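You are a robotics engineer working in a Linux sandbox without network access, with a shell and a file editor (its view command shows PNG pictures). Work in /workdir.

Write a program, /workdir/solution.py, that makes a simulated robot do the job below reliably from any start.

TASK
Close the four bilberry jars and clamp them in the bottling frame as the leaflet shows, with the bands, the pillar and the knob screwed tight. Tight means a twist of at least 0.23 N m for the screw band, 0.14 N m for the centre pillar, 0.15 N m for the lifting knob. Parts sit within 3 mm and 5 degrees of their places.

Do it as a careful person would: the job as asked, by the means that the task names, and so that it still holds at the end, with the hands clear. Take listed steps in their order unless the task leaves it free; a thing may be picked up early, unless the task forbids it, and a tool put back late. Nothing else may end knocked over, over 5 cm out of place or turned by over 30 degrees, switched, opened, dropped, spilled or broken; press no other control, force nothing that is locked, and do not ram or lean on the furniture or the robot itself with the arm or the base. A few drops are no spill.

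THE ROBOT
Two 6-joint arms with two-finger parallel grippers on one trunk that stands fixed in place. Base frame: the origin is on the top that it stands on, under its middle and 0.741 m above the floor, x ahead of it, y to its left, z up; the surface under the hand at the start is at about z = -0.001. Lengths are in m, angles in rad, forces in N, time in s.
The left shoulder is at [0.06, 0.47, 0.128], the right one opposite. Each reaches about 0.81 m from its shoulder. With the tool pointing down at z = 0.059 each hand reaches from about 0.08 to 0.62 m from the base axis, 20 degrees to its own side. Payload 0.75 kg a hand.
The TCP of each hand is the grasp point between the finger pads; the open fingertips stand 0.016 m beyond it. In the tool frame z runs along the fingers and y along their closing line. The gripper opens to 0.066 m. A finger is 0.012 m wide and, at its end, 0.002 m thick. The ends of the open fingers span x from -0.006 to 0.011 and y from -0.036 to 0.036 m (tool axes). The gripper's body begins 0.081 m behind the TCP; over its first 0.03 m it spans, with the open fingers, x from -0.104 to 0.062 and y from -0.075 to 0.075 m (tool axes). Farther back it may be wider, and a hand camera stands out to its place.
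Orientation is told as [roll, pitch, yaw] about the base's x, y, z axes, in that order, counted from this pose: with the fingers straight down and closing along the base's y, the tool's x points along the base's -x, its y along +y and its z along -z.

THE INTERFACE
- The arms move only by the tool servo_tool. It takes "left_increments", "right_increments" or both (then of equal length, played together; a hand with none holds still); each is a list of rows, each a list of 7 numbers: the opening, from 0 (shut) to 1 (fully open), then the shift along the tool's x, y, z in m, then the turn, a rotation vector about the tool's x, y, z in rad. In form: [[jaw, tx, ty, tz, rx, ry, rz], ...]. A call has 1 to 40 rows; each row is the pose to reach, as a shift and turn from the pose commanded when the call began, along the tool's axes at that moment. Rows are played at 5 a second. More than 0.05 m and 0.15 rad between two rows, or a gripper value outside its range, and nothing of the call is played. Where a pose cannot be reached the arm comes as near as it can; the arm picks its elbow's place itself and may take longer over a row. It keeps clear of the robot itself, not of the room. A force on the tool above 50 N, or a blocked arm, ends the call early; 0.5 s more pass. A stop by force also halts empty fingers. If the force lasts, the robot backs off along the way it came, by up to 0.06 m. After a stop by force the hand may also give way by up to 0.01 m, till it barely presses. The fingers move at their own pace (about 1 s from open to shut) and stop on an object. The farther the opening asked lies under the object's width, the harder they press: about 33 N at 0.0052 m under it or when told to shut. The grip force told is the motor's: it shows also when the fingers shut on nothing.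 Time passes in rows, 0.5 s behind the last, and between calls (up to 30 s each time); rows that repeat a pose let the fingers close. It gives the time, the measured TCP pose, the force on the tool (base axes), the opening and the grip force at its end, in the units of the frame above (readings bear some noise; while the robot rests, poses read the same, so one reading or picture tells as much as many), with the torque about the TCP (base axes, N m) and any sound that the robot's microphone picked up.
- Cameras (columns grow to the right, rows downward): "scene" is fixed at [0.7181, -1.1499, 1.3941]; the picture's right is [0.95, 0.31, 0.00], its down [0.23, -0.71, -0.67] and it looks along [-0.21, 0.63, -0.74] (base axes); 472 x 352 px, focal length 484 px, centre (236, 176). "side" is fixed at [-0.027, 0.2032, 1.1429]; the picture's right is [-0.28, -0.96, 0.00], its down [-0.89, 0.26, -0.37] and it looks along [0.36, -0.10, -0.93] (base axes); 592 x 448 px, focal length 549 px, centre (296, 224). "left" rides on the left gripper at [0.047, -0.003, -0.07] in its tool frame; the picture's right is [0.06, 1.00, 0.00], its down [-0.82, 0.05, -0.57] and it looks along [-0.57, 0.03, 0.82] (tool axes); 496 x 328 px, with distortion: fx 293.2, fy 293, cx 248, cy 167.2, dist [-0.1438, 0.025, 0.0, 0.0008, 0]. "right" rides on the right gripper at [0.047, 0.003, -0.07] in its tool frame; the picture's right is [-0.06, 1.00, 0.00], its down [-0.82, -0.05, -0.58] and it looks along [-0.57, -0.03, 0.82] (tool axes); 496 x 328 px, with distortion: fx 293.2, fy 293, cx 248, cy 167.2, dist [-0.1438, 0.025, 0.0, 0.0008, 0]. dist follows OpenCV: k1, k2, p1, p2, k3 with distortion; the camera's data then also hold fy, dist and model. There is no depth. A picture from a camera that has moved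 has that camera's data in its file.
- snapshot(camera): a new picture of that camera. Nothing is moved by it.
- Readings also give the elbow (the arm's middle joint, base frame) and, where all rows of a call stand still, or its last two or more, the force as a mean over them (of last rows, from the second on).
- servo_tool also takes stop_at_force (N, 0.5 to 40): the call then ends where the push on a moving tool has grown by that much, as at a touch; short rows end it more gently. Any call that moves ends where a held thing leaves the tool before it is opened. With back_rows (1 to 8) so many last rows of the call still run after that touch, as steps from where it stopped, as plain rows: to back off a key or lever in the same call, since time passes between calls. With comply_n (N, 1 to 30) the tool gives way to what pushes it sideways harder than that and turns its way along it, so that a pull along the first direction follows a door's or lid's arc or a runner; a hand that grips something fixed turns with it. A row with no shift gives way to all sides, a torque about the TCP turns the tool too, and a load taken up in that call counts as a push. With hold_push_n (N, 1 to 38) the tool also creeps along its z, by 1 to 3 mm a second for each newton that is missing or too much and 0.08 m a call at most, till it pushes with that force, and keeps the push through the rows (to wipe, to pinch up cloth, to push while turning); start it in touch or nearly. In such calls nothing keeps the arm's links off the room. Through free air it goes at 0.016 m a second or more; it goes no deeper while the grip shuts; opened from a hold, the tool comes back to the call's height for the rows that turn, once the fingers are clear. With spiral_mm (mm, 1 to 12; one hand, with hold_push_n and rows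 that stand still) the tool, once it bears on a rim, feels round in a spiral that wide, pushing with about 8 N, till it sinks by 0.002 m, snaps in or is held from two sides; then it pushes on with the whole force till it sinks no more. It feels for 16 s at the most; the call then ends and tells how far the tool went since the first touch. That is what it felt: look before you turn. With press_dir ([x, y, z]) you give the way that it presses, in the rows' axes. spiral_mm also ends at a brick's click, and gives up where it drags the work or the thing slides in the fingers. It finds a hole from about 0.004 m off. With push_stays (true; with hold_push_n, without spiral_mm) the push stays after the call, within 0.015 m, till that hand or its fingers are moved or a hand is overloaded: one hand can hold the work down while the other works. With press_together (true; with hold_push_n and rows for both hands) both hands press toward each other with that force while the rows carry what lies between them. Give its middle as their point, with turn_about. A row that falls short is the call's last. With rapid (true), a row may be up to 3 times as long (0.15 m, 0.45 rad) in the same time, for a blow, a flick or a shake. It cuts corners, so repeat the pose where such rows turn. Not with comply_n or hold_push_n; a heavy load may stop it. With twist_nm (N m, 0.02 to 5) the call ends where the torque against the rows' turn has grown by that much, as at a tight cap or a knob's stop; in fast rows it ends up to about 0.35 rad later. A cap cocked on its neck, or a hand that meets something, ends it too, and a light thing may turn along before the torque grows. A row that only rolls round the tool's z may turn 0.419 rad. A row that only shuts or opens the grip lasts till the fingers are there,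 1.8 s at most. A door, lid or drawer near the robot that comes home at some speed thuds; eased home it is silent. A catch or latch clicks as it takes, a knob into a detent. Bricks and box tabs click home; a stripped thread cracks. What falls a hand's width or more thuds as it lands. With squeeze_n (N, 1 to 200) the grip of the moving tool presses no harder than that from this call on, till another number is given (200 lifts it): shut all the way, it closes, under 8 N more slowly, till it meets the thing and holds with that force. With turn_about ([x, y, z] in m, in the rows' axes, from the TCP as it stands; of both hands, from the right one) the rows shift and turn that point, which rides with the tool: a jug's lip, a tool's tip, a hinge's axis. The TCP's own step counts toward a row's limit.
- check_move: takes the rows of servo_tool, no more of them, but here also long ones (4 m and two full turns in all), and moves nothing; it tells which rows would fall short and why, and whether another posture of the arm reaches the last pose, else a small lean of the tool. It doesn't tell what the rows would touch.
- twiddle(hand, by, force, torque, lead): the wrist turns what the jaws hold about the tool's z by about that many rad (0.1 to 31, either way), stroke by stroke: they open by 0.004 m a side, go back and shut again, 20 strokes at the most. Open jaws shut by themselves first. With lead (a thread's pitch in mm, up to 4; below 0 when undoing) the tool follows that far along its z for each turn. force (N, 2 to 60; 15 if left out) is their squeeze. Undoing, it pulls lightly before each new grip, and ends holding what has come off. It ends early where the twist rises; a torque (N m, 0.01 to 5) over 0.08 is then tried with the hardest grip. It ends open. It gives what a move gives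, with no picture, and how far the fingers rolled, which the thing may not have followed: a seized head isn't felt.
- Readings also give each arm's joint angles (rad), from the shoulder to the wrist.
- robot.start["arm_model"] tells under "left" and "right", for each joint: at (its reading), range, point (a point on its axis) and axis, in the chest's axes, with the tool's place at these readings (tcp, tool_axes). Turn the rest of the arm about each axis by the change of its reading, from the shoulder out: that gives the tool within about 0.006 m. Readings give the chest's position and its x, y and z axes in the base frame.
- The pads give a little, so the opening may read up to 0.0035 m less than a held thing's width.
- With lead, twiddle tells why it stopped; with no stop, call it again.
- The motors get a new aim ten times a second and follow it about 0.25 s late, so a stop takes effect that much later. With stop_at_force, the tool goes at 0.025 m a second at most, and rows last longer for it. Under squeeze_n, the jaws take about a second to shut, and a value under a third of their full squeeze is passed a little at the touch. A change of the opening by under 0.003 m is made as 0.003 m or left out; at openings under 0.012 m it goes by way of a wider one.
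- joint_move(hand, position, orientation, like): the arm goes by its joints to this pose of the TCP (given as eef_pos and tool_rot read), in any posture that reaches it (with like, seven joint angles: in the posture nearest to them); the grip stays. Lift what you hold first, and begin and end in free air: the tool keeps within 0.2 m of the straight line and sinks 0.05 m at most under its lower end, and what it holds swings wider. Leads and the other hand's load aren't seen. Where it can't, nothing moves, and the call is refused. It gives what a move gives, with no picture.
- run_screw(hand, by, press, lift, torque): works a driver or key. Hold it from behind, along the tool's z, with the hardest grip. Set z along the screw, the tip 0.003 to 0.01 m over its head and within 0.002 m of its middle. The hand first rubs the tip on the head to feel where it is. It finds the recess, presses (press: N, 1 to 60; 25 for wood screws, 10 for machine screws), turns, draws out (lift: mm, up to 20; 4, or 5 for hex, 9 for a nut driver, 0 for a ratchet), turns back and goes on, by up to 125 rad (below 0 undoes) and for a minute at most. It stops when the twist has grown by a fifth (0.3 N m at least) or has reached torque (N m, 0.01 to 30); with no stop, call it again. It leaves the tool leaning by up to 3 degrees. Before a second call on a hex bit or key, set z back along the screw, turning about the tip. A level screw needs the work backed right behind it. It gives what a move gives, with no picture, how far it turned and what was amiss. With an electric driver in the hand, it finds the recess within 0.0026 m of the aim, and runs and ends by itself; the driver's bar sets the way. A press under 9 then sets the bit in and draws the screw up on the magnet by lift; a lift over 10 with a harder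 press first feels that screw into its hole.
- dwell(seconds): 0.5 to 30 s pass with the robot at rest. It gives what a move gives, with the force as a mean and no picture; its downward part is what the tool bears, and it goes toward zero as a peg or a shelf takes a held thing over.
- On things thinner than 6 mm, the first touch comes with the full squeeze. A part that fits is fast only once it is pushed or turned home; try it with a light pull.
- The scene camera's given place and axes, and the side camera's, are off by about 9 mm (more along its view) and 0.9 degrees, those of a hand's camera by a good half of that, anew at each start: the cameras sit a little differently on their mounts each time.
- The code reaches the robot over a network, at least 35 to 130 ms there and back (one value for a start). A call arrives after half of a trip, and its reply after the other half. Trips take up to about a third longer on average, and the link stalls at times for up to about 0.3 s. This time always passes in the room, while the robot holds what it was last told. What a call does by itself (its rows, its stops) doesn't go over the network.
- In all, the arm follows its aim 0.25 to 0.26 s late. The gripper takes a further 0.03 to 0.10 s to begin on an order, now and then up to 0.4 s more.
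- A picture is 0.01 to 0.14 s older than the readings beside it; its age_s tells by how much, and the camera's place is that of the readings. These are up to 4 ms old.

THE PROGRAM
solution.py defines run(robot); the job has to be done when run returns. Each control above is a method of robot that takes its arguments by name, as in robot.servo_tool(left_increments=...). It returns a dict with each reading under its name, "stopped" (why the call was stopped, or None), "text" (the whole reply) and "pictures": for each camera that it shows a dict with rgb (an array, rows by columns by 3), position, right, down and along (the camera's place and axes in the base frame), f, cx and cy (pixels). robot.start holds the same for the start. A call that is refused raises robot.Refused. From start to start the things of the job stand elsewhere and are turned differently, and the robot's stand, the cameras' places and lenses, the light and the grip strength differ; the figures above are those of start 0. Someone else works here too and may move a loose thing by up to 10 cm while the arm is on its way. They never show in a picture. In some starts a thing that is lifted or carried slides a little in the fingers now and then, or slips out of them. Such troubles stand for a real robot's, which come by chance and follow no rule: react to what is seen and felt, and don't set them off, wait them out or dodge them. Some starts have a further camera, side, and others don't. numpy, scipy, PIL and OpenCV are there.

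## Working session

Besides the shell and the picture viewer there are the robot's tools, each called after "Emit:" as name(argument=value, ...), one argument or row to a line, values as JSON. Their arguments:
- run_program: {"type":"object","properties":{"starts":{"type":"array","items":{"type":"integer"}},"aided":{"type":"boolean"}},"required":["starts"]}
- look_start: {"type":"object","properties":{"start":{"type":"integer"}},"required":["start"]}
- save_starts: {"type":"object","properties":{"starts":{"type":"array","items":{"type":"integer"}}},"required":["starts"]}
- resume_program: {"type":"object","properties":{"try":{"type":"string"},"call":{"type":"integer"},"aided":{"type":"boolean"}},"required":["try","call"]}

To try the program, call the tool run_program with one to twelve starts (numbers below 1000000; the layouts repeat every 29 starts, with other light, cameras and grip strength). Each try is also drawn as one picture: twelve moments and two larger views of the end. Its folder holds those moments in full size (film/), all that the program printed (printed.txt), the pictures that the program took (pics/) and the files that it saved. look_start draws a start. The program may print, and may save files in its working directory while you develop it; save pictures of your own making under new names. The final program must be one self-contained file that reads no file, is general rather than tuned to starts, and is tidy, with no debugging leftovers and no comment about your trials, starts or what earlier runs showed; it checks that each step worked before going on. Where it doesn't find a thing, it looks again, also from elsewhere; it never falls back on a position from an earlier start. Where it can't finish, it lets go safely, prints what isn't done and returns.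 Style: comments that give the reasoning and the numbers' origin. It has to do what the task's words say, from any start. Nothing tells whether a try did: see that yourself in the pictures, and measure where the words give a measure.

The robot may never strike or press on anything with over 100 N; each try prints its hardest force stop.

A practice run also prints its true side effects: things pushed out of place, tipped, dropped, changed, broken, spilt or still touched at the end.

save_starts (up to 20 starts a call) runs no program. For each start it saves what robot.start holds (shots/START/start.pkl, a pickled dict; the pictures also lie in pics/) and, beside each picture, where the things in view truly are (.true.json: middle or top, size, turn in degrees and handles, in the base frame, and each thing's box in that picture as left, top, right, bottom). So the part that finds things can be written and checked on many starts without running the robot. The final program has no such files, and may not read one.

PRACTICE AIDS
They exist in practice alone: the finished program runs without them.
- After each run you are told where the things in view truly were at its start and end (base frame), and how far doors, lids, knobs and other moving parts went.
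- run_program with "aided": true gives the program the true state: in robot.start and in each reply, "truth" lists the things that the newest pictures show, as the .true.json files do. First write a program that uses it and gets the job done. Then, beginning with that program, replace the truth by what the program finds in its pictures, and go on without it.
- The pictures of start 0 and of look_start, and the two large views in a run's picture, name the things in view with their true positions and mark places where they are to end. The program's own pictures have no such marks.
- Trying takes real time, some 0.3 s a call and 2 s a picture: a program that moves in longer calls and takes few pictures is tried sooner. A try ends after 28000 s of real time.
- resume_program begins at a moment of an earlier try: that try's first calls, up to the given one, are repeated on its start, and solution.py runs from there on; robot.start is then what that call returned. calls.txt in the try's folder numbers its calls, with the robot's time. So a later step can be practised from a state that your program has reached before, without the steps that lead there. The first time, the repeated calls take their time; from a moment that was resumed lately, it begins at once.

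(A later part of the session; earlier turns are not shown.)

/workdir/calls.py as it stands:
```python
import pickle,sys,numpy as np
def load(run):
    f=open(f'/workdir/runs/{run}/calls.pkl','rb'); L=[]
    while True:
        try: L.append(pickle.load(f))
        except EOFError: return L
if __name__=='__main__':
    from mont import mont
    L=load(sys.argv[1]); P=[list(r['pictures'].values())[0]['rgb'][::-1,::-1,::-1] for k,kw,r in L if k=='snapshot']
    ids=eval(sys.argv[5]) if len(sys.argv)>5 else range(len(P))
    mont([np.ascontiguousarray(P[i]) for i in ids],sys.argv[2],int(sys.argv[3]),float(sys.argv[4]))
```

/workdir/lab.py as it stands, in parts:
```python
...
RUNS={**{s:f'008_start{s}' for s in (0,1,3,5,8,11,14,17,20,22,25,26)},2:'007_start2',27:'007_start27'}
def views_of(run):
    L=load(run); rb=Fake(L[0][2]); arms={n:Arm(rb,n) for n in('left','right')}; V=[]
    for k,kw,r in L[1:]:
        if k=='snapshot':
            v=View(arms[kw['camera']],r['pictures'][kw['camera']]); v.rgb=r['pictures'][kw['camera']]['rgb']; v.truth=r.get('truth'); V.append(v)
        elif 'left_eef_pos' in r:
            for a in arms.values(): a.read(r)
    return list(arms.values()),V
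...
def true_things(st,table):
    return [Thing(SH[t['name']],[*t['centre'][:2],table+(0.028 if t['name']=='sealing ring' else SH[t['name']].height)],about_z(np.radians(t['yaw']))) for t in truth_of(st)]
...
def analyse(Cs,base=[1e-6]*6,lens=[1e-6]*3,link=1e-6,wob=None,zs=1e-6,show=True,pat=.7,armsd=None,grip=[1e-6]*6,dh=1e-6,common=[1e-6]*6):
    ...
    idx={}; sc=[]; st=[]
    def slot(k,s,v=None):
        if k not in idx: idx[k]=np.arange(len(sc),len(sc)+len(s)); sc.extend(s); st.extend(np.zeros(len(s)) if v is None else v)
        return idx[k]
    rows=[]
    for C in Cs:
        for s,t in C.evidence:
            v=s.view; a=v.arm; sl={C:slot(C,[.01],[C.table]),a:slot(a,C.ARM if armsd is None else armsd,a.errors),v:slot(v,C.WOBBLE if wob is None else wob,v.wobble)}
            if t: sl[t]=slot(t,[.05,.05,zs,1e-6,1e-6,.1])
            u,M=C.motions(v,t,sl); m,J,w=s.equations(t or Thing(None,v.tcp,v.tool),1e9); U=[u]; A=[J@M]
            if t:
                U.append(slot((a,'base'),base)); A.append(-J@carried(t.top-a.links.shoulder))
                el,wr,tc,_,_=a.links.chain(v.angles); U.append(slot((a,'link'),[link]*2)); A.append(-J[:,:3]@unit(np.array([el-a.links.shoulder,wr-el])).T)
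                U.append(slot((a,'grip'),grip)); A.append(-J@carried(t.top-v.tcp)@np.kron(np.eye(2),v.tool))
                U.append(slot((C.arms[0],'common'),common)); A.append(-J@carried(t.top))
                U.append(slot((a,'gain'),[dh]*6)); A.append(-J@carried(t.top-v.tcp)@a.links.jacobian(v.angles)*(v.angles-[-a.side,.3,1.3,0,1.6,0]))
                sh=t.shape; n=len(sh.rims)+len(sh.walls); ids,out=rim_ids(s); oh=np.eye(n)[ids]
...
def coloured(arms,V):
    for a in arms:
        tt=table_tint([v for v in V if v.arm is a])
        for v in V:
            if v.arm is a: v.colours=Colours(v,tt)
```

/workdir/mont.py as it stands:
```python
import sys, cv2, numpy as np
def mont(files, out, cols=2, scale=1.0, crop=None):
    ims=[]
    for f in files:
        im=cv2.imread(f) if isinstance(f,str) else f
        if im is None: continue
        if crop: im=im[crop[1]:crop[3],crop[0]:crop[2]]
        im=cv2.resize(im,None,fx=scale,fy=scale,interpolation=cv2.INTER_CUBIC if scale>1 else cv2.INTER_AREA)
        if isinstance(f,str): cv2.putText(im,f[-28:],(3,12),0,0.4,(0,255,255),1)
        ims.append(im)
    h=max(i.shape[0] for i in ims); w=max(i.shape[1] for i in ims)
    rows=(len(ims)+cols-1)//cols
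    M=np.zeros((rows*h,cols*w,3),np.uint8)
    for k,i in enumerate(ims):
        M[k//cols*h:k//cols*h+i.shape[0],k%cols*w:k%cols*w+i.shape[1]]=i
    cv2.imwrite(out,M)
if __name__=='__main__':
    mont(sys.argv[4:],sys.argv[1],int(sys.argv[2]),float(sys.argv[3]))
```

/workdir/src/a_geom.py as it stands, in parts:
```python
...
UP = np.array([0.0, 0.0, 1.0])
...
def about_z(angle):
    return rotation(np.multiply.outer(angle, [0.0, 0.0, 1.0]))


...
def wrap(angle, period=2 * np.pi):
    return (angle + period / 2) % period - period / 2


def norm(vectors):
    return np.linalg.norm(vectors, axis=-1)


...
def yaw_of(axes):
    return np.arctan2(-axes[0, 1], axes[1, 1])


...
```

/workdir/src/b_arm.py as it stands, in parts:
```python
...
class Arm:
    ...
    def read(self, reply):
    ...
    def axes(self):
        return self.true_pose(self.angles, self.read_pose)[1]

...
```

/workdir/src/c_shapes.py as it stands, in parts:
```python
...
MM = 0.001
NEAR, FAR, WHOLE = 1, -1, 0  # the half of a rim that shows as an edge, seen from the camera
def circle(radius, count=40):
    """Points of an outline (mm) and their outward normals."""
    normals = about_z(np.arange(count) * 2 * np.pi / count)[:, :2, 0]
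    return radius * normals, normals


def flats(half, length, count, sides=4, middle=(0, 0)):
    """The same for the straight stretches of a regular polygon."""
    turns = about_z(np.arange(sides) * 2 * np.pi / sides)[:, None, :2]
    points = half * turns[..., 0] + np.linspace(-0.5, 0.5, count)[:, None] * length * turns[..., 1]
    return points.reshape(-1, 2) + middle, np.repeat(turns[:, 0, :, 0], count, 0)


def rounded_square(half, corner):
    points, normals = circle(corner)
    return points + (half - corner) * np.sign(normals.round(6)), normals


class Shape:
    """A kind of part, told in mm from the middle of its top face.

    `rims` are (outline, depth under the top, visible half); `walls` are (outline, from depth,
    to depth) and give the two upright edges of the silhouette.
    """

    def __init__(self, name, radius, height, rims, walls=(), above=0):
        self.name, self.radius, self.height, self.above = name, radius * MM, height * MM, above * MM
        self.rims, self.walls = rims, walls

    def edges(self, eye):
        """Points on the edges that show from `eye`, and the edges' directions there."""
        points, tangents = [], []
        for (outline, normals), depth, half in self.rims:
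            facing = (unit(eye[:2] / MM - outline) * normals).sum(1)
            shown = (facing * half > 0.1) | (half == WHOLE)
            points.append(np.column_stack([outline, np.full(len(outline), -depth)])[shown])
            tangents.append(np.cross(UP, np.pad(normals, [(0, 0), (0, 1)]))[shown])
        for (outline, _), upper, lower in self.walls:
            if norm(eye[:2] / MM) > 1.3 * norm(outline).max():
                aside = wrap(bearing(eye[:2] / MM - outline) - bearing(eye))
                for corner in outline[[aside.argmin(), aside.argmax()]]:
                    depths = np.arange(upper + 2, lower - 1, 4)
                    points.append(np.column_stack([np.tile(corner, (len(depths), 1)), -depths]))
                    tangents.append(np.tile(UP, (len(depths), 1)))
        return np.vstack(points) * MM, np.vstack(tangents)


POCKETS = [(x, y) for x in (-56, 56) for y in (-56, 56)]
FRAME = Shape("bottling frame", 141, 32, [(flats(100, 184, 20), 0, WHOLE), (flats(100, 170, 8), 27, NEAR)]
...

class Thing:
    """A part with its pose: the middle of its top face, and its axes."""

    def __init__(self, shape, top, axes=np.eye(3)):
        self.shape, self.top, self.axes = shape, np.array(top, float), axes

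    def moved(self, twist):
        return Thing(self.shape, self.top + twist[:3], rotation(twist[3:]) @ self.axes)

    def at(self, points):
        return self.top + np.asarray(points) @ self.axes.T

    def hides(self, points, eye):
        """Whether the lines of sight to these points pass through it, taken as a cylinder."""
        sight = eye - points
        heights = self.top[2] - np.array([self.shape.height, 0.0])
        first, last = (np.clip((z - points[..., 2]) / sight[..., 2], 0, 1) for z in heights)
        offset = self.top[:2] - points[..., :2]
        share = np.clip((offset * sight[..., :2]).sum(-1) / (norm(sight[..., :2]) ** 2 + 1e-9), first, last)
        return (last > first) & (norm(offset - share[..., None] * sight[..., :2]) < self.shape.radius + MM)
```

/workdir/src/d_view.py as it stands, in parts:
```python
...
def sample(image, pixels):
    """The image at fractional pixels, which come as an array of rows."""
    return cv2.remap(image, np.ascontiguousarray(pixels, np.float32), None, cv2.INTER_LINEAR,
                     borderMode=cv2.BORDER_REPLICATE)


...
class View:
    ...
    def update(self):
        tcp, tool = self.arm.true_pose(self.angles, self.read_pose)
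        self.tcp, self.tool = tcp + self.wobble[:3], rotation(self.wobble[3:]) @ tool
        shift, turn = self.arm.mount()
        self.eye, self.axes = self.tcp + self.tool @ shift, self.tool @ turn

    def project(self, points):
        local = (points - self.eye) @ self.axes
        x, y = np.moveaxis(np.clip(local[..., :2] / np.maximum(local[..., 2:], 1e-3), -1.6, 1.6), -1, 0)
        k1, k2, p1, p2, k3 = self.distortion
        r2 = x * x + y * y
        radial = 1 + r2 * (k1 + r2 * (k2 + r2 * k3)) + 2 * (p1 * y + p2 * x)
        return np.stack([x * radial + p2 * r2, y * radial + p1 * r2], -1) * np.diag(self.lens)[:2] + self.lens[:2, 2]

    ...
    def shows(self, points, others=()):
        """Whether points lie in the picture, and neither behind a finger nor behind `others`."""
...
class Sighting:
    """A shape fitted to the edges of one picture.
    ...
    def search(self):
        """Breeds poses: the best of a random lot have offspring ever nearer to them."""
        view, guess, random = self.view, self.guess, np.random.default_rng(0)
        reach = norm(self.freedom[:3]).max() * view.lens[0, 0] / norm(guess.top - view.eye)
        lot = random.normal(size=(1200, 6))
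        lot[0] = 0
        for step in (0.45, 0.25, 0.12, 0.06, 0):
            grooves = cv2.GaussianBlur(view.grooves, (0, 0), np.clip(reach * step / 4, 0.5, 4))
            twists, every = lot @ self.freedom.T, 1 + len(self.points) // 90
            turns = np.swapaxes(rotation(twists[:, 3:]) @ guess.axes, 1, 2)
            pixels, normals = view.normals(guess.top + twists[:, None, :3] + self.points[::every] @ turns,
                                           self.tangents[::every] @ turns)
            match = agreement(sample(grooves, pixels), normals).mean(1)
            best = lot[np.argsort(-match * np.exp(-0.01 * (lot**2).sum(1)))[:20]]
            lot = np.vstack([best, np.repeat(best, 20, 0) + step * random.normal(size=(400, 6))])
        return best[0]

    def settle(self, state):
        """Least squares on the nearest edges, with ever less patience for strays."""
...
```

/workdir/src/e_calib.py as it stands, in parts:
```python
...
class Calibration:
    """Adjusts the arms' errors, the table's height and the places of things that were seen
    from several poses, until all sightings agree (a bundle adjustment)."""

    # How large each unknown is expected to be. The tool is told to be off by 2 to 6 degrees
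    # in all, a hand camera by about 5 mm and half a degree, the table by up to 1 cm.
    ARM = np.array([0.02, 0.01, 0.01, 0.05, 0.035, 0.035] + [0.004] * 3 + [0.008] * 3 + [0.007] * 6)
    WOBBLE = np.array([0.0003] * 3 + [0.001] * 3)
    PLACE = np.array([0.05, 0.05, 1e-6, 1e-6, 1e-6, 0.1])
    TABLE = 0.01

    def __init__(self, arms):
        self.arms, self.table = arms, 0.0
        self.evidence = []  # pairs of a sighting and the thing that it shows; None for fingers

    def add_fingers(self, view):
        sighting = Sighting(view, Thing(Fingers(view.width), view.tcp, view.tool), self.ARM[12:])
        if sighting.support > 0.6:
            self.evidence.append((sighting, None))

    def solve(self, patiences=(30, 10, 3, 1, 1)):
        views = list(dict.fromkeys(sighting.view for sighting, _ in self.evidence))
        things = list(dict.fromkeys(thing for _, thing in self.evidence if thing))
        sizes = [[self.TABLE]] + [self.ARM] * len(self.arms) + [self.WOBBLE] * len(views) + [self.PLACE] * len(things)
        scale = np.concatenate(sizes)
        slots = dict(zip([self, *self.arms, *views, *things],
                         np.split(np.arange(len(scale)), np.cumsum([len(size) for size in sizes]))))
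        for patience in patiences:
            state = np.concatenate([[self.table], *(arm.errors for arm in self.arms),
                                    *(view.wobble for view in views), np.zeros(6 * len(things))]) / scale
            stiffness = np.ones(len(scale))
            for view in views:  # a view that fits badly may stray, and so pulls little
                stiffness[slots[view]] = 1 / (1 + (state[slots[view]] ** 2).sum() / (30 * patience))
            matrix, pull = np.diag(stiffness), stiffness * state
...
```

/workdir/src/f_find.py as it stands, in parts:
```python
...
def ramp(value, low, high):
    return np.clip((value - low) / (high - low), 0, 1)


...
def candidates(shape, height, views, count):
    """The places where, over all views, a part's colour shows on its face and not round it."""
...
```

```bash
cd /workdir && python3 - <<'E'
import re
s=open('src/c_shapes.py').read()
a=s.index('class Shape'); b=s.index('    def edges')
s=s[:a]+'''class Shape:
    """A kind of part, told in mm from the middle of its top face.

    `rims` are (outline, depth under the top, visible half); `walls` are (outline, from depth,
    to depth) and give the two upright edges of the silhouette. As an obstacle it is a prism
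    of this `width` and `height` with rounded corners; a stud may stand `above` it.
    """

    def __init__(self, name, width, height, rims=(), walls=(), sides=0, corner=None, above=0):
        self.name, self.rims, self.walls, self.sides = name, rims, walls, sides
        self.width, self.height, self.above = width * MM, height * MM, above * MM
        self.corner = corner * MM if corner else self.width / 2

'''+s[b:]
a=s.index('POCKETS = '); b=s.index('class Thing')
s=s[:a]+'''# The sizes are read off close pictures of the parts.
POCKETS = [(x, y) for x in (-56, 56) for y in (-56, 56)]
FRAME = Shape("bottling frame", 200, 32, sides=4, corner=2,
              rims=[(flats(100, 184, 20), 0, WHOLE), (flats(100, 170, 8), 28, NEAR)]
              + [(flats(26.6, 44, 6, middle=pocket), 0.3, WHOLE) for pocket in POCKETS])
JAR = Shape("jar", 52, 81, sides=4, corner=11.5,
            rims=[(circle(16.8), 0.5, WHOLE), (circle(22.5), 4, FAR), (circle(16.6), 11.7, FAR),
                  (circle(24.5), 16.4, NEAR), (flats(26, 26, 8), 79, NEAR), (flats(22.8, 30, 8), 76.3, NEAR),
                  (flats(25.8, 28, 6), 26, FAR)],
            walls=[(rounded_square(26, 11.5), 28, 76), (rounded_square(22.7, 6.5), 28, 76)])
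RING = Shape("sealing ring", 47, 3.5,
             rims=[(circle(23.65), 0, FAR), (circle(23.6), 3.4, NEAR), (circle(19.6), 0.2, WHOLE)])
DISC = Shape("glass disc", 46, 12, rims=[(circle(23.25), 0.4, FAR), (circle(22.9), 5.3, NEAR)])
BAND = Shape("screw band", 53, 20, rims=[(circle(25.4), 0.2, FAR), (circle(17.55), 0, WHOLE)],
             walls=[(circle(25.75), 0, 20)])
PILLAR = Shape("centre pillar", 22, 62, sides=6, above=33,
               rims=[(flats(11.1, 8, 4, 6), 0, WHOLE), (flats(11.1, 8, 4, 6), 62, NEAR), (circle(3.3, 12), -33, FAR)],
               walls=[(flats(11.1, 12.8, 2, 6), 0, 62), (circle(3.5), -30, -2)])
PLATE = Shape("keeper plate", 176, 22,
              rims=[(circle(13.8), 0.3, WHOLE), (circle(4.1, 16), 0, WHOLE), (circle(88, 80), 19, WHOLE)])
KNOB = Shape("lifting knob", 38, 25,
             rims=[(circle(18.6), 0.7, FAR), (circle(18.3), 15.4, NEAR), (circle(17.6), 0, NEAR)],
             walls=[(circle(18.8), 1, 16)])
RACK = Shape("ring rack", 96, 12)  # the stretch of the rack's board round one peg


'''+s[b:]
a=s.index('    def hides')
s=s[:a]+'''    def gap(self, points):
        """How far points lie beside it, seen from above."""
        straight = self.shape.width / 2 - self.shape.corner
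        local = abs((points - self.top)[..., :2] @ self.axes[:2, :2]) - straight
        return norm(np.maximum(local, 0)) + np.minimum(local.max(-1), 0) - self.shape.corner

    def hides(self, points, eye, margin=MM):
        """Whether the lines of sight to these points pass through it."""
        sight, offset = eye - points, (self.top - points)[..., :2]
        heights = self.top[2] + np.array([-self.shape.height, self.shape.above])
        first, last = (np.clip((z - points[..., 2]) / sight[..., 2], 0, 1) for z in heights)
        nearest = np.clip((offset * sight[..., :2]).sum(-1) / (norm(sight[..., :2]) ** 2 + 1e-9), first, last)
        return (last > first) & (self.gap(points + nearest[..., None] * sight) < margin)


'''
open('src/c_shapes.py','w').write(s)
s=open('src/d_view.py').read()
s=s.replace('''step * random.normal(size=(400, 6))])
''','''step * random.normal(size=(400, 6))])
            # Round edges outvote the faint ones that tell a jar's turn, so that is tried anew.
            lot[20::3, 5] = random.normal(size=134)
''').replace("(0.45, 0.25, 0.12, 0.06, 0)","(0.45, 0.25, 0.12, 0.06, 0.02, 0)")
open('src/d_view.py','w').write(s)
s=open('src/e_calib.py').read()
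s=s.replace("    PLACE = np.array([0.05, 0.05, 1e-6, 1e-6, 1e-6, 0.1])\n","")
s=s.replace("        sizes = [[self.TABLE]] + [self.ARM] * len(self.arms) + [self.WOBBLE] * len(views) + [self.PLACE] * len(things)\n",
"""        sizes = [[self.TABLE]] + [self.ARM] * len(self.arms) + [self.WOBBLE] * len(views)
        sizes += [[0.05, 0.05, 0, 0, 0, 0.1 * bool(thing.shape.sides)] for thing in things]
""")
open('src/e_calib.py','w').write(s)
s=open('lab.py').read().replace("[.05,.05,zs,1e-6,1e-6,.1]","[.05,.05,zs,1e-6,1e-6,.1 if t.shape.sides else 1e-6]")
open('lab.py','w').write(s)
E
cat > src/g_scene.py <<'E'
PARTS = {JAR: 4, RING: 4, DISC: 4, BAND: 4, PILLAR: 1, PLATE: 1, KNOB: 1}
PEG_TOP = 0.0275  # of a ring on its peg, over the table


def standing(shift, turn=0.0, rise=MM):
    """The spread of a guess for a thing that stands upright."""
    return np.array([shift, shift, rise, 0, 0, turn])


def coloured_share(view, thing):
    """How much of a part's top shows its colour."""
    inner, outer, depth = FACES[thing.shape]
    outline = circle((inner + outer) / 2)[0]
    points = thing.at(np.column_stack([outline, np.full(len(outline), -depth)]) * MM)
    shown = view.shows(points)
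    return sample(view.colours.like[thing.shape], view.project(points)[None])[0] @ shown / max(shown.sum(), 1)


class Scene:
    """What is known of the table: the frame, the parts and the room that is free."""

    def __init__(self, arms):
        self.calibration = Calibration(arms)
        self.frame, self.loose, self.fitted, self.rack = None, [], [], []
        self.room = None

    @property
    def table(self):
        return self.calibration.table

    def things(self, but=()):
        return [thing for thing in [self.frame] + self.loose + self.fitted + self.rack if thing and thing not in but]

    def tall(self, but=()):
        return [thing for thing in self.things(but) if thing.shape in (JAR, PILLAR)]

    def calibrate(self, views):
        """Calibrates one arm on its fingers and on the frame. Tells whether that was found."""
        calibration = self.calibration
        for view in views[1::4]:
            calibration.add_fingers(view)
        self.adjust(views)
        # An uncalibrated camera is up to 6 degrees off, and so some 4 cm at the frame.
        spread = [0.012, 0.012, 0.015, 0.035, 0.035, 0.5]
        for guess, _ in candidates(FRAME, self.table + FRAME.height, views, 3):
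            deck = guess.at(FRAME.edges(UP)[0])
            for view in sorted(views, key=lambda view: -view.shows(deck).mean())[:4]:
                first = Sighting(view, guess, spread)
                if first.support > 0.7 and first.seen > 0.5:
                    self.take_frame(first.thing, views)
                    return True
        return False

    def take_frame(self, seen, views):
        if not self.frame:
            self.frame = Thing(FRAME, [*seen.top[:2], self.table + FRAME.height], about_z(yaw_of(seen.axes)))
        # Both arms have to call the same side of the square its front.
        turn = yaw_of(self.frame.axes) - yaw_of(seen.axes)
        guess = Thing(FRAME, seen.top, about_z(turn - wrap(turn, np.pi / 2) + yaw_of(seen.axes)))
        left = list(views)
        for spread in ([0.015] * 3 + [0.035] * 3, [0.004] * 3 + [0.01] * 3):
            for sighting in [Sighting(view, guess, spread) for view in left]:
                if sighting.support > 0.7 and sighting.seen > 0.3:
                    self.calibration.evidence.append((sighting, self.frame))
                    left.remove(sighting.view)
            self.adjust(views)
            guess = self.frame

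    def adjust(self, views):
        self.calibration.solve()
        for view in views:
            view.update()

    def confirm(self, guess, views):
        """Fits a guess in the nearest views. Returns its merit, the thing and the good sightings."""
        others, turns = self.tall(), bool(guess.shape.sides)
        near = sorted((view for view in views if view.shows(guess.top, others)),
                      key=lambda view: norm(view.eye - guess.top))[:5]
        rough = [Sighting(view, guess, standing(0.004, 0.5 * turns), others) for view in near[:3]]
        best = max(rough, key=lambda sighting: sighting.support * min(sighting.seen, 0.8), default=None)
        if not best or best.support < 0.55:
            return 0.0, guess, []
        thing = Thing(guess.shape, [*best.thing.top[:2], guess.top[2]], best.thing.axes)
        sightings = [Sighting(view, thing, standing(0.002, 0.06 * turns), others) for view in near]
        # A drawing or a lid at another height shows at another place in each view.
        merits = [s.support * ramp(norm(s.thing.top - thing.top) / norm(s.view.eye - thing.top), 0.025, 0.012)
                  for s in sightings]
        seen = np.array([s.seen for s in sightings])
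        return merits @ seen / (seen.sum() + 0.15), thing, [s for s, m in zip(sightings, merits) if m * s.seen > 0.45]

    def find(self, shape, views, count):
        """Adds the likeliest parts of a kind that are not known yet; returns their sightings."""
        found = []
        for height in [shape.height] + [PEG_TOP] * (shape is RING):
            for guess, colour in candidates(shape, self.table + height, views, 12):
                if self.vacant(guess) and colour > 0.2:
                    merit, thing, sightings = self.confirm(guess, views)
                    log('cand', shape.name, thing.top, colour, merit, len(sightings))
                    if merit > 0.55:
                        found.append((merit + 0.3 * colour, thing, sightings))
        evidence = []
        for _, thing, sightings in sorted(found, key=lambda entry: -entry[0]):
            if count and self.vacant(thing):
                self.loose.append(thing)
                evidence += [(sighting, thing) for sighting in sightings]
                count -= 1
        return evidence

    def vacant(self, guess):
        return all(thing.gap(guess.top) > 0.005 for thing in self.things(but=self.rack))

    def map_room(self, views):
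        """Maps the distance to whatever else stands there: all that is neither table nor a part."""
        table, other = np.zeros((2, *GRID.shape[:2]), bool)
        points = GRID + self.table * UP
        for view in views:
            shown = view.shows(points)
            bare = sample(cv2.erode(view.colours.table, np.ones((3, 3))), view.project(points)) > 0.5
            table |= shown & bare
            strange = shown & ~bare
            strange[strange] = ~np.any([thing.hides(points[strange], view.eye, 0.01) for thing in self.things()], 0)
            other |= strange
        for thing in self.things():
            table |= thing.gap(points) < 0
        other = ndimage.binary_opening(other & ~table, iterations=2)
        # What no view shows goes with whichever of the two lies nearer.
        taken = ndimage.distance_transform_edt(~other) < ndimage.distance_transform_edt(~table)
        self.room = (ndimage.distance_transform_edt(~taken) - ndimage.distance_transform_edt(taken)) * CELL


E
cat >> lab.py <<'E'
LOG=[]
def log(*a): LOG.append(a)
E
cat > /tmp/t.py <<'E'
exec(open('lab.py').read())
ims=[]
for st in list(RUNS)[int(sys.argv[1])::2]:
    t0=time.time(); arms,V=views_of(RUNS[st]); coloured(arms,V); S=Scene(arms); LOG.clear()
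    ok=[S.calibrate([v for v in V if v.arm is a]) for a in arms]; S.adjust(V); o=[]
    for sh in (JAR,RING,BAND,DISC,PLATE,KNOB,PILLAR):
        S.calibration.evidence+=S.find(sh,V,PARTS[sh]); S.adjust(V)
        c=sorted([l for l in LOG if l[1]==sh.name],key=lambda l:-l[4]-.3*l[3])[max(PARTS[sh]-1,0):PARTS[sh]+1]; o.append(sh.name.split()[-1][:3]+' '+' '.join('%.2f/%.2f/%d'%l[3:] for l in c))
    S.rack=[Thing(RACK,[*t.top[:2],S.table+RACK.height]) for t in S.loose if t.shape is RING]; S.map_room(V)
    T0=true_things(st,0); miss=[(t.shape.name,t.top[:2]) for t in T0 if min([norm((u.top-t.top)[:2]) for u in S.things() if u.shape is t.shape]+[1])>.015]
    ye=[np.degrees(wrap(yaw_of(u.axes)-yaw_of(t.axes),np.pi/2)) for t in T0 for u in S.things() if u.shape is t.shape and t.shape.sides and norm((u.top-t.top)[:2])<.015]
    print(st,all(ok),' | '.join(o).replace('0.','.'),np.round(ye,1),miss,round(time.time()-t0))
    im=cv2.cvtColor(np.where(S.room<0,40,np.clip(120+S.room*1000,0,255)).astype('u1'),cv2.COLOR_GRAY2BGR)
    for t,c in [(t,{JAR:(160,0,160),RING:(0,100,255),BAND:(0,220,220),DISC:(0,200,0),KNOB:(0,0,0),PILLAR:(0,0,255)}.get(t.shape,(255,120,0))) for t in S.things()[::-1]]: im[t.gap(GRID)<0]=c
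    cv2.imwrite(f'tmp/m{st:02d}.png',im[::-1,::-1])
E
export OMP_NUM_THREADS=1; (python3 /tmp/t.py 0 > tmp/o0 2>&1 & python3 /tmp/t.py 1 > tmp/o1 2>&1; wait); cat tmp/o0 tmp/o1; python3 mont.py tmp/a.png 4 1 tmp/m??.png
```

```text
<string>:656: RuntimeWarning: invalid value encountered in divide
0 False jar  | rin  | ban  | dis  | pla  | kno  | pil  [] [('jar', array([0.1, 0.1])), ('sealing ring', array([ 0.31, -0.13])), ('glass disc', array([ 0.4, -0.2])), ('jar', array([0.37, 0.32])), ('sealing ring', array([ 0.38, -0.12])), ('glass disc', array([ 0.14, -0.07])), ('jar', array([0.46, 0.28])), ('sealing ring', array([ 0.46, -0.11])), ('glass disc', array([ 0.35, -0.38])), ('jar', array([0.17, 0.3 ])), ('sealing ring', array([ 0.53, -0.1 ])), ('glass disc', array([ 0.55, -0.34])), ('keeper plate', array([0.28, 0.49])), ('screw band', array([ 0.44, -0.33])), ('screw band', array([ 0.17, -0.17]))] 5
3 False jar  | rin  | ban  | dis  | pla  | kno  | pil  [] [('jar', array([0.49, 0.13])), ('sealing ring', array([ 0.3 , -0.17])), ('glass disc', array([ 0.26, -0.29])), ('jar', array([0.24, 0.16])), ('sealing ring', array([ 0.37, -0.16])), ('glass disc', array([ 0.62, -0.39])), ('jar', array([0.19, 0.25])), ('sealing ring', array([ 0.45, -0.16])), ('glass disc', array([ 0.35, -0.4 ])), ('jar', array([0.39, 0.3 ])), ('sealing ring', array([ 0.52, -0.15])), ('glass disc', array([ 0.51, -0.05])), ('keeper plate', array([0.27, 0.51])), ('screw band', array([ 0.44, -0.31])), ('screw band', array([ 0.25, -0.43]))] 5
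8 False jar  | rin  | ban  | dis  | pla  | kno  | pil  [] [('jar', array([0.13, 0.31])), ('sealing ring', array([ 0.33, -0.11])), ('glass disc', array([ 0.22, -0.39])), ('jar', array([0.24, 0.23])), ('sealing ring', array([ 0.4, -0.1])), ('glass disc', array([ 0.34, -0.23])), ('jar', array([0.41, 0.35])), ('sealing ring', array([ 0.47, -0.08])), ('glass disc', array([ 0.45, -0.17])), ('jar', array([0.23, 0.33])), ('sealing ring', array([ 0.54, -0.06])), ('glass disc', array([ 0.65, -0.07])), ('keeper plate', array([0.31, 0.53])), ('screw band', array([ 0.23, -0.3 ])), ('screw band', array([ 0.42, -0.31]))] 5
14 False jar  | rin  | ban  | dis  | pla  | kno  | pil  [] [('jar', array([0.29, 0.26])), ('sealing ring', array([ 0.27, -0.06])), ('glass disc', array([ 0.34, -0.17])), ('jar', array([0.16, 0.07])), ('sealing ring', array([ 0.34, -0.08])), ('glass disc', array([ 0.3 , -0.39])), ('jar', array([0.53, 0.07])), ('sealing ring', array([ 0.41, -0.1 ])), ('glass disc', array([ 0.08, -0.09])), ('jar', array([0.38, 0.25])), ('sealing ring', array([ 0.48, -0.11])), ('glass disc', array([ 0.58, -0.27])), ('keeper plate', array([0.5 , 0.38])), ('screw band', array([ 0.16, -0.23])), ('screw band', array([0.12, 0.  ]))] 5
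20 False jar  | rin  | ban  | dis  | pla  | kno  | pil  [] [('jar', array([0.32, 0.25])), ('sealing ring', array([ 0.27, -0.17])), ('glass disc', array([0.12, 0.01])), ('jar', array([0.51, 0.33])), ('sealing ring', array([ 0.34, -0.17])), ('glass disc', array([ 0.29, -0.27])), ('jar', array([0.51, 0.03])), ('sealing ring', array([ 0.42, -0.18])), ('glass disc', array([ 0.3 , -0.39])), ('jar', array([0.55, 0.17])), ('sealing ring', array([ 0.49, -0.18])), ('glass disc', array([ 0.64, -0.31])), ('keeper plate', array([0.33, 0.46])), ('screw band', array([ 0.18, -0.17])), ('screw band', array([ 0.46, -0.47]))] 5
25 False jar  | rin  | ban  | dis  | pla  | kno  | pil  [] [('jar', array([0.31, 0.24])), ('sealing ring', array([ 0.29, -0.12])), ('glass disc', array([ 0.15, -0.17])), ('jar', array([0.15, 0.36])), ('sealing ring', array([ 0.37, -0.12])), ('glass disc', array([0.19, 0.  ])), ('jar', array([0.51, 0.14])), ('sealing ring', array([ 0.44, -0.12])), ('glass disc', array([ 0.67, -0.28])), ('jar', array([0.45, 0.31])), ('sealing ring', array([ 0.52, -0.12])), ('glass disc', array([ 0.34, -0.23])), ('keeper plate', array([0.44, 0.51])), ('screw band', array([ 0.28, -0.4 ])), ('screw band', array([ 0.5 , -0.44]))] 5
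2 False jar  | rin  | ban  | dis  | pla  | kno  | pil  [] [('jar', array([0.14, 0.06])), ('sealing ring', array([ 0.32, -0.18])), ('glass disc', array([ 0.22, -0.19])), ('jar', array([0.42, 0.24])), ('sealing ring', array([ 0.4 , -0.17])), ('glass disc', array([0.52, 0.02])), ('jar', array([0.13, 0.18])), ('sealing ring', array([ 0.47, -0.16])), ('glass disc', array([ 0.15, -0.08])), ('jar', array([0.26, 0.19])), ('sealing ring', array([ 0.54, -0.15])), ('glass disc', array([ 0.33, -0.29])), ('keeper plate', array([0.26, 0.43])), ('screw band', array([ 0.58, -0.43])), ('screw band', array([ 0.48, -0.48]))] 5
<string>:656: RuntimeWarning: invalid value encountered in divide
1 False jar  | rin  | ban  | dis  | pla  | kno  | pil  [] [('jar', array([0.4 , 0.35])), ('sealing ring', array([ 0.23, -0.08])), ('glass disc', array([ 0.12, -0.07])), ('jar', array([0.2 , 0.33])), ('sealing ring', array([ 0.31, -0.09])), ('glass disc', array([ 0.21, -0.21])), ('jar', array([0.51, 0.39])), ('sealing ring', array([ 0.38, -0.1 ])), ('glass disc', array([ 0.48, -0.02])), ('jar', array([0.43, 0.22])), ('sealing ring', array([ 0.45, -0.11])), ('glass disc', array([ 0.4 , -0.36])), ('keeper plate', array([0.52, 0.57])), ('screw band', array([ 0.32, -0.18])), ('screw band', array([ 0.25, -0.34]))] 5
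5 False jar  | rin  | ban  | dis  | pla  | kno  | pil  [] [('jar', array([0.12, 0.17])), ('sealing ring', array([ 0.22, -0.03])), ('glass disc', array([ 0.52, -0.21])), ('jar', array([0.33, 0.41])), ('sealing ring', array([ 0.29, -0.03])), ('glass disc', array([ 0.27, -0.11])), ('jar', array([ 0.13, -0.06])), ('sealing ring', array([ 0.37, -0.04])), ('glass disc', array([ 0.33, -0.34])), ('jar', array([0.4 , 0.32])), ('sealing ring', array([ 0.44, -0.04])), ('glass disc', array([ 0.28, -0.25])), ('keeper plate', array([0.32, 0.61])), ('screw band', array([ 0.45, -0.34])), ('screw band', array([ 0.16, -0.19]))] 5
11 False jar  | rin  | ban  | dis  | pla  | kno  | pil  [] [('jar', array([0.1 , 0.22])), ('sealing ring', array([ 0.31, -0.11])), ('glass disc', array([ 0.19, -0.3 ])), ('jar', array([0.19, 0.29])), ('sealing ring', array([ 0.38, -0.09])), ('glass disc', array([ 0.41, -0.28])), ('jar', array([0.21, 0.2 ])), ('sealing ring', array([ 0.45, -0.07])), ('glass disc', array([ 0.14, -0.07])), ('jar', array([0.25, 0.39])), ('sealing ring', array([ 0.52, -0.06])), ('glass disc', array([ 0.32, -0.24])), ('keeper plate', array([0.24, 0.58])), ('screw band', array([ 0.47, -0.18])), ('screw band', array([ 0.59, -0.23]))] 5
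17 False jar  | rin  | ban  | dis  | pla  | kno  | pil  [] [('jar', array([0.15, 0.31])), ('sealing ring', array([ 0.32, -0.14])), ('glass disc', array([0.18, 0.15])), ('jar', array([0.55, 0.39])), ('sealing ring', array([ 0.39, -0.14])), ('glass disc', array([ 0.39, -0.24])), ('jar', array([0.52, 0.03])), ('sealing ring', array([ 0.46, -0.14])), ('glass disc', array([ 0.43, -0.32])), ('jar', array([0.32, 0.27])), ('sealing ring', array([ 0.54, -0.14])), ('glass disc', array([ 0.21, -0.21])), ('keeper plate', array([0.29, 0.59])), ('screw band', array([ 0.2 , -0.33])), ('screw band', array([ 0.1 , -0.07]))] 5
22 False jar  | rin  | ban  | dis  | pla  | kno  | pil  [] [('jar', array([0.17, 0.08])), ('sealing ring', array([ 0.32, -0.14])), ('glass disc', array([ 0.18, -0.03])), ('jar', array([0.28, 0.3 ])), ('sealing ring', array([ 0.4 , -0.14])), ('glass disc', array([ 0.37, -0.22])), ('jar', array([0.5 , 0.24])), ('sealing ring', array([ 0.47, -0.14])), ('glass disc', array([ 0.58, -0.22])), ('jar', array([0.41, 0.25])), ('sealing ring', array([ 0.55, -0.14])), ('glass disc', array([0.55, 0.04])), ('keeper plate', array([0.43, 0.52])), ('screw band', array([ 0.26, -0.37])), ('screw band', array([ 0.1 , -0.06]))] 5
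26 False jar  | rin  | ban  | dis  | pla  | kno  | pil  [] [('jar', array([0.2 , 0.36])), ('sealing ring', array([ 0.3 , -0.14])), ('glass disc', array([ 0.16, -0.34])), ('jar', array([0.45, 0.23])), ('sealing ring', array([ 0.37, -0.14])), ('glass disc', array([ 0.08, -0.17])), ('jar', array([0.14, 0.23])), ('sealing ring', array([ 0.45, -0.13])), ('glass disc', array([ 0.51, -0.22])), ('jar', array([0.32, 0.22])), ('sealing ring', array([ 0.52, -0.13])), ('glass disc', array([ 0.23, -0.25])), ('keeper plate', array([0.39, 0.44])), ('screw band', array([ 0.17, -0.17])), ('screw band', array([ 0.57, -0.29]))] 5
27 False jar  | rin  | ban  | dis  | pla  | kno  | pil  [] [('jar', array([0.2 , 0.44])), ('sealing ring', array([0.11, 0.  ])), ('glass disc', array([-0.04,  0.1 ])), ('jar', array([0.03, 0.17])), ('sealing ring', array([ 0.18, -0.01])), ('glass disc', array([-0.11,  0.04])), ('jar', array([-0.06,  0.24])), ('sealing ring', array([ 0.26, -0.03])), ('glass disc', array([ 0.1 , -0.14])), ('jar', array([0.43, 0.35])), ('sealing ring', array([ 0.33, -0.04])), ('glass disc', array([ 0.15, -0.31])), ('keeper plate', array([0.33, 0.65])), ('screw band', array([-0.02, -0.18])), ('screw band', array([ 0.15, -0.24]))] 4
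```

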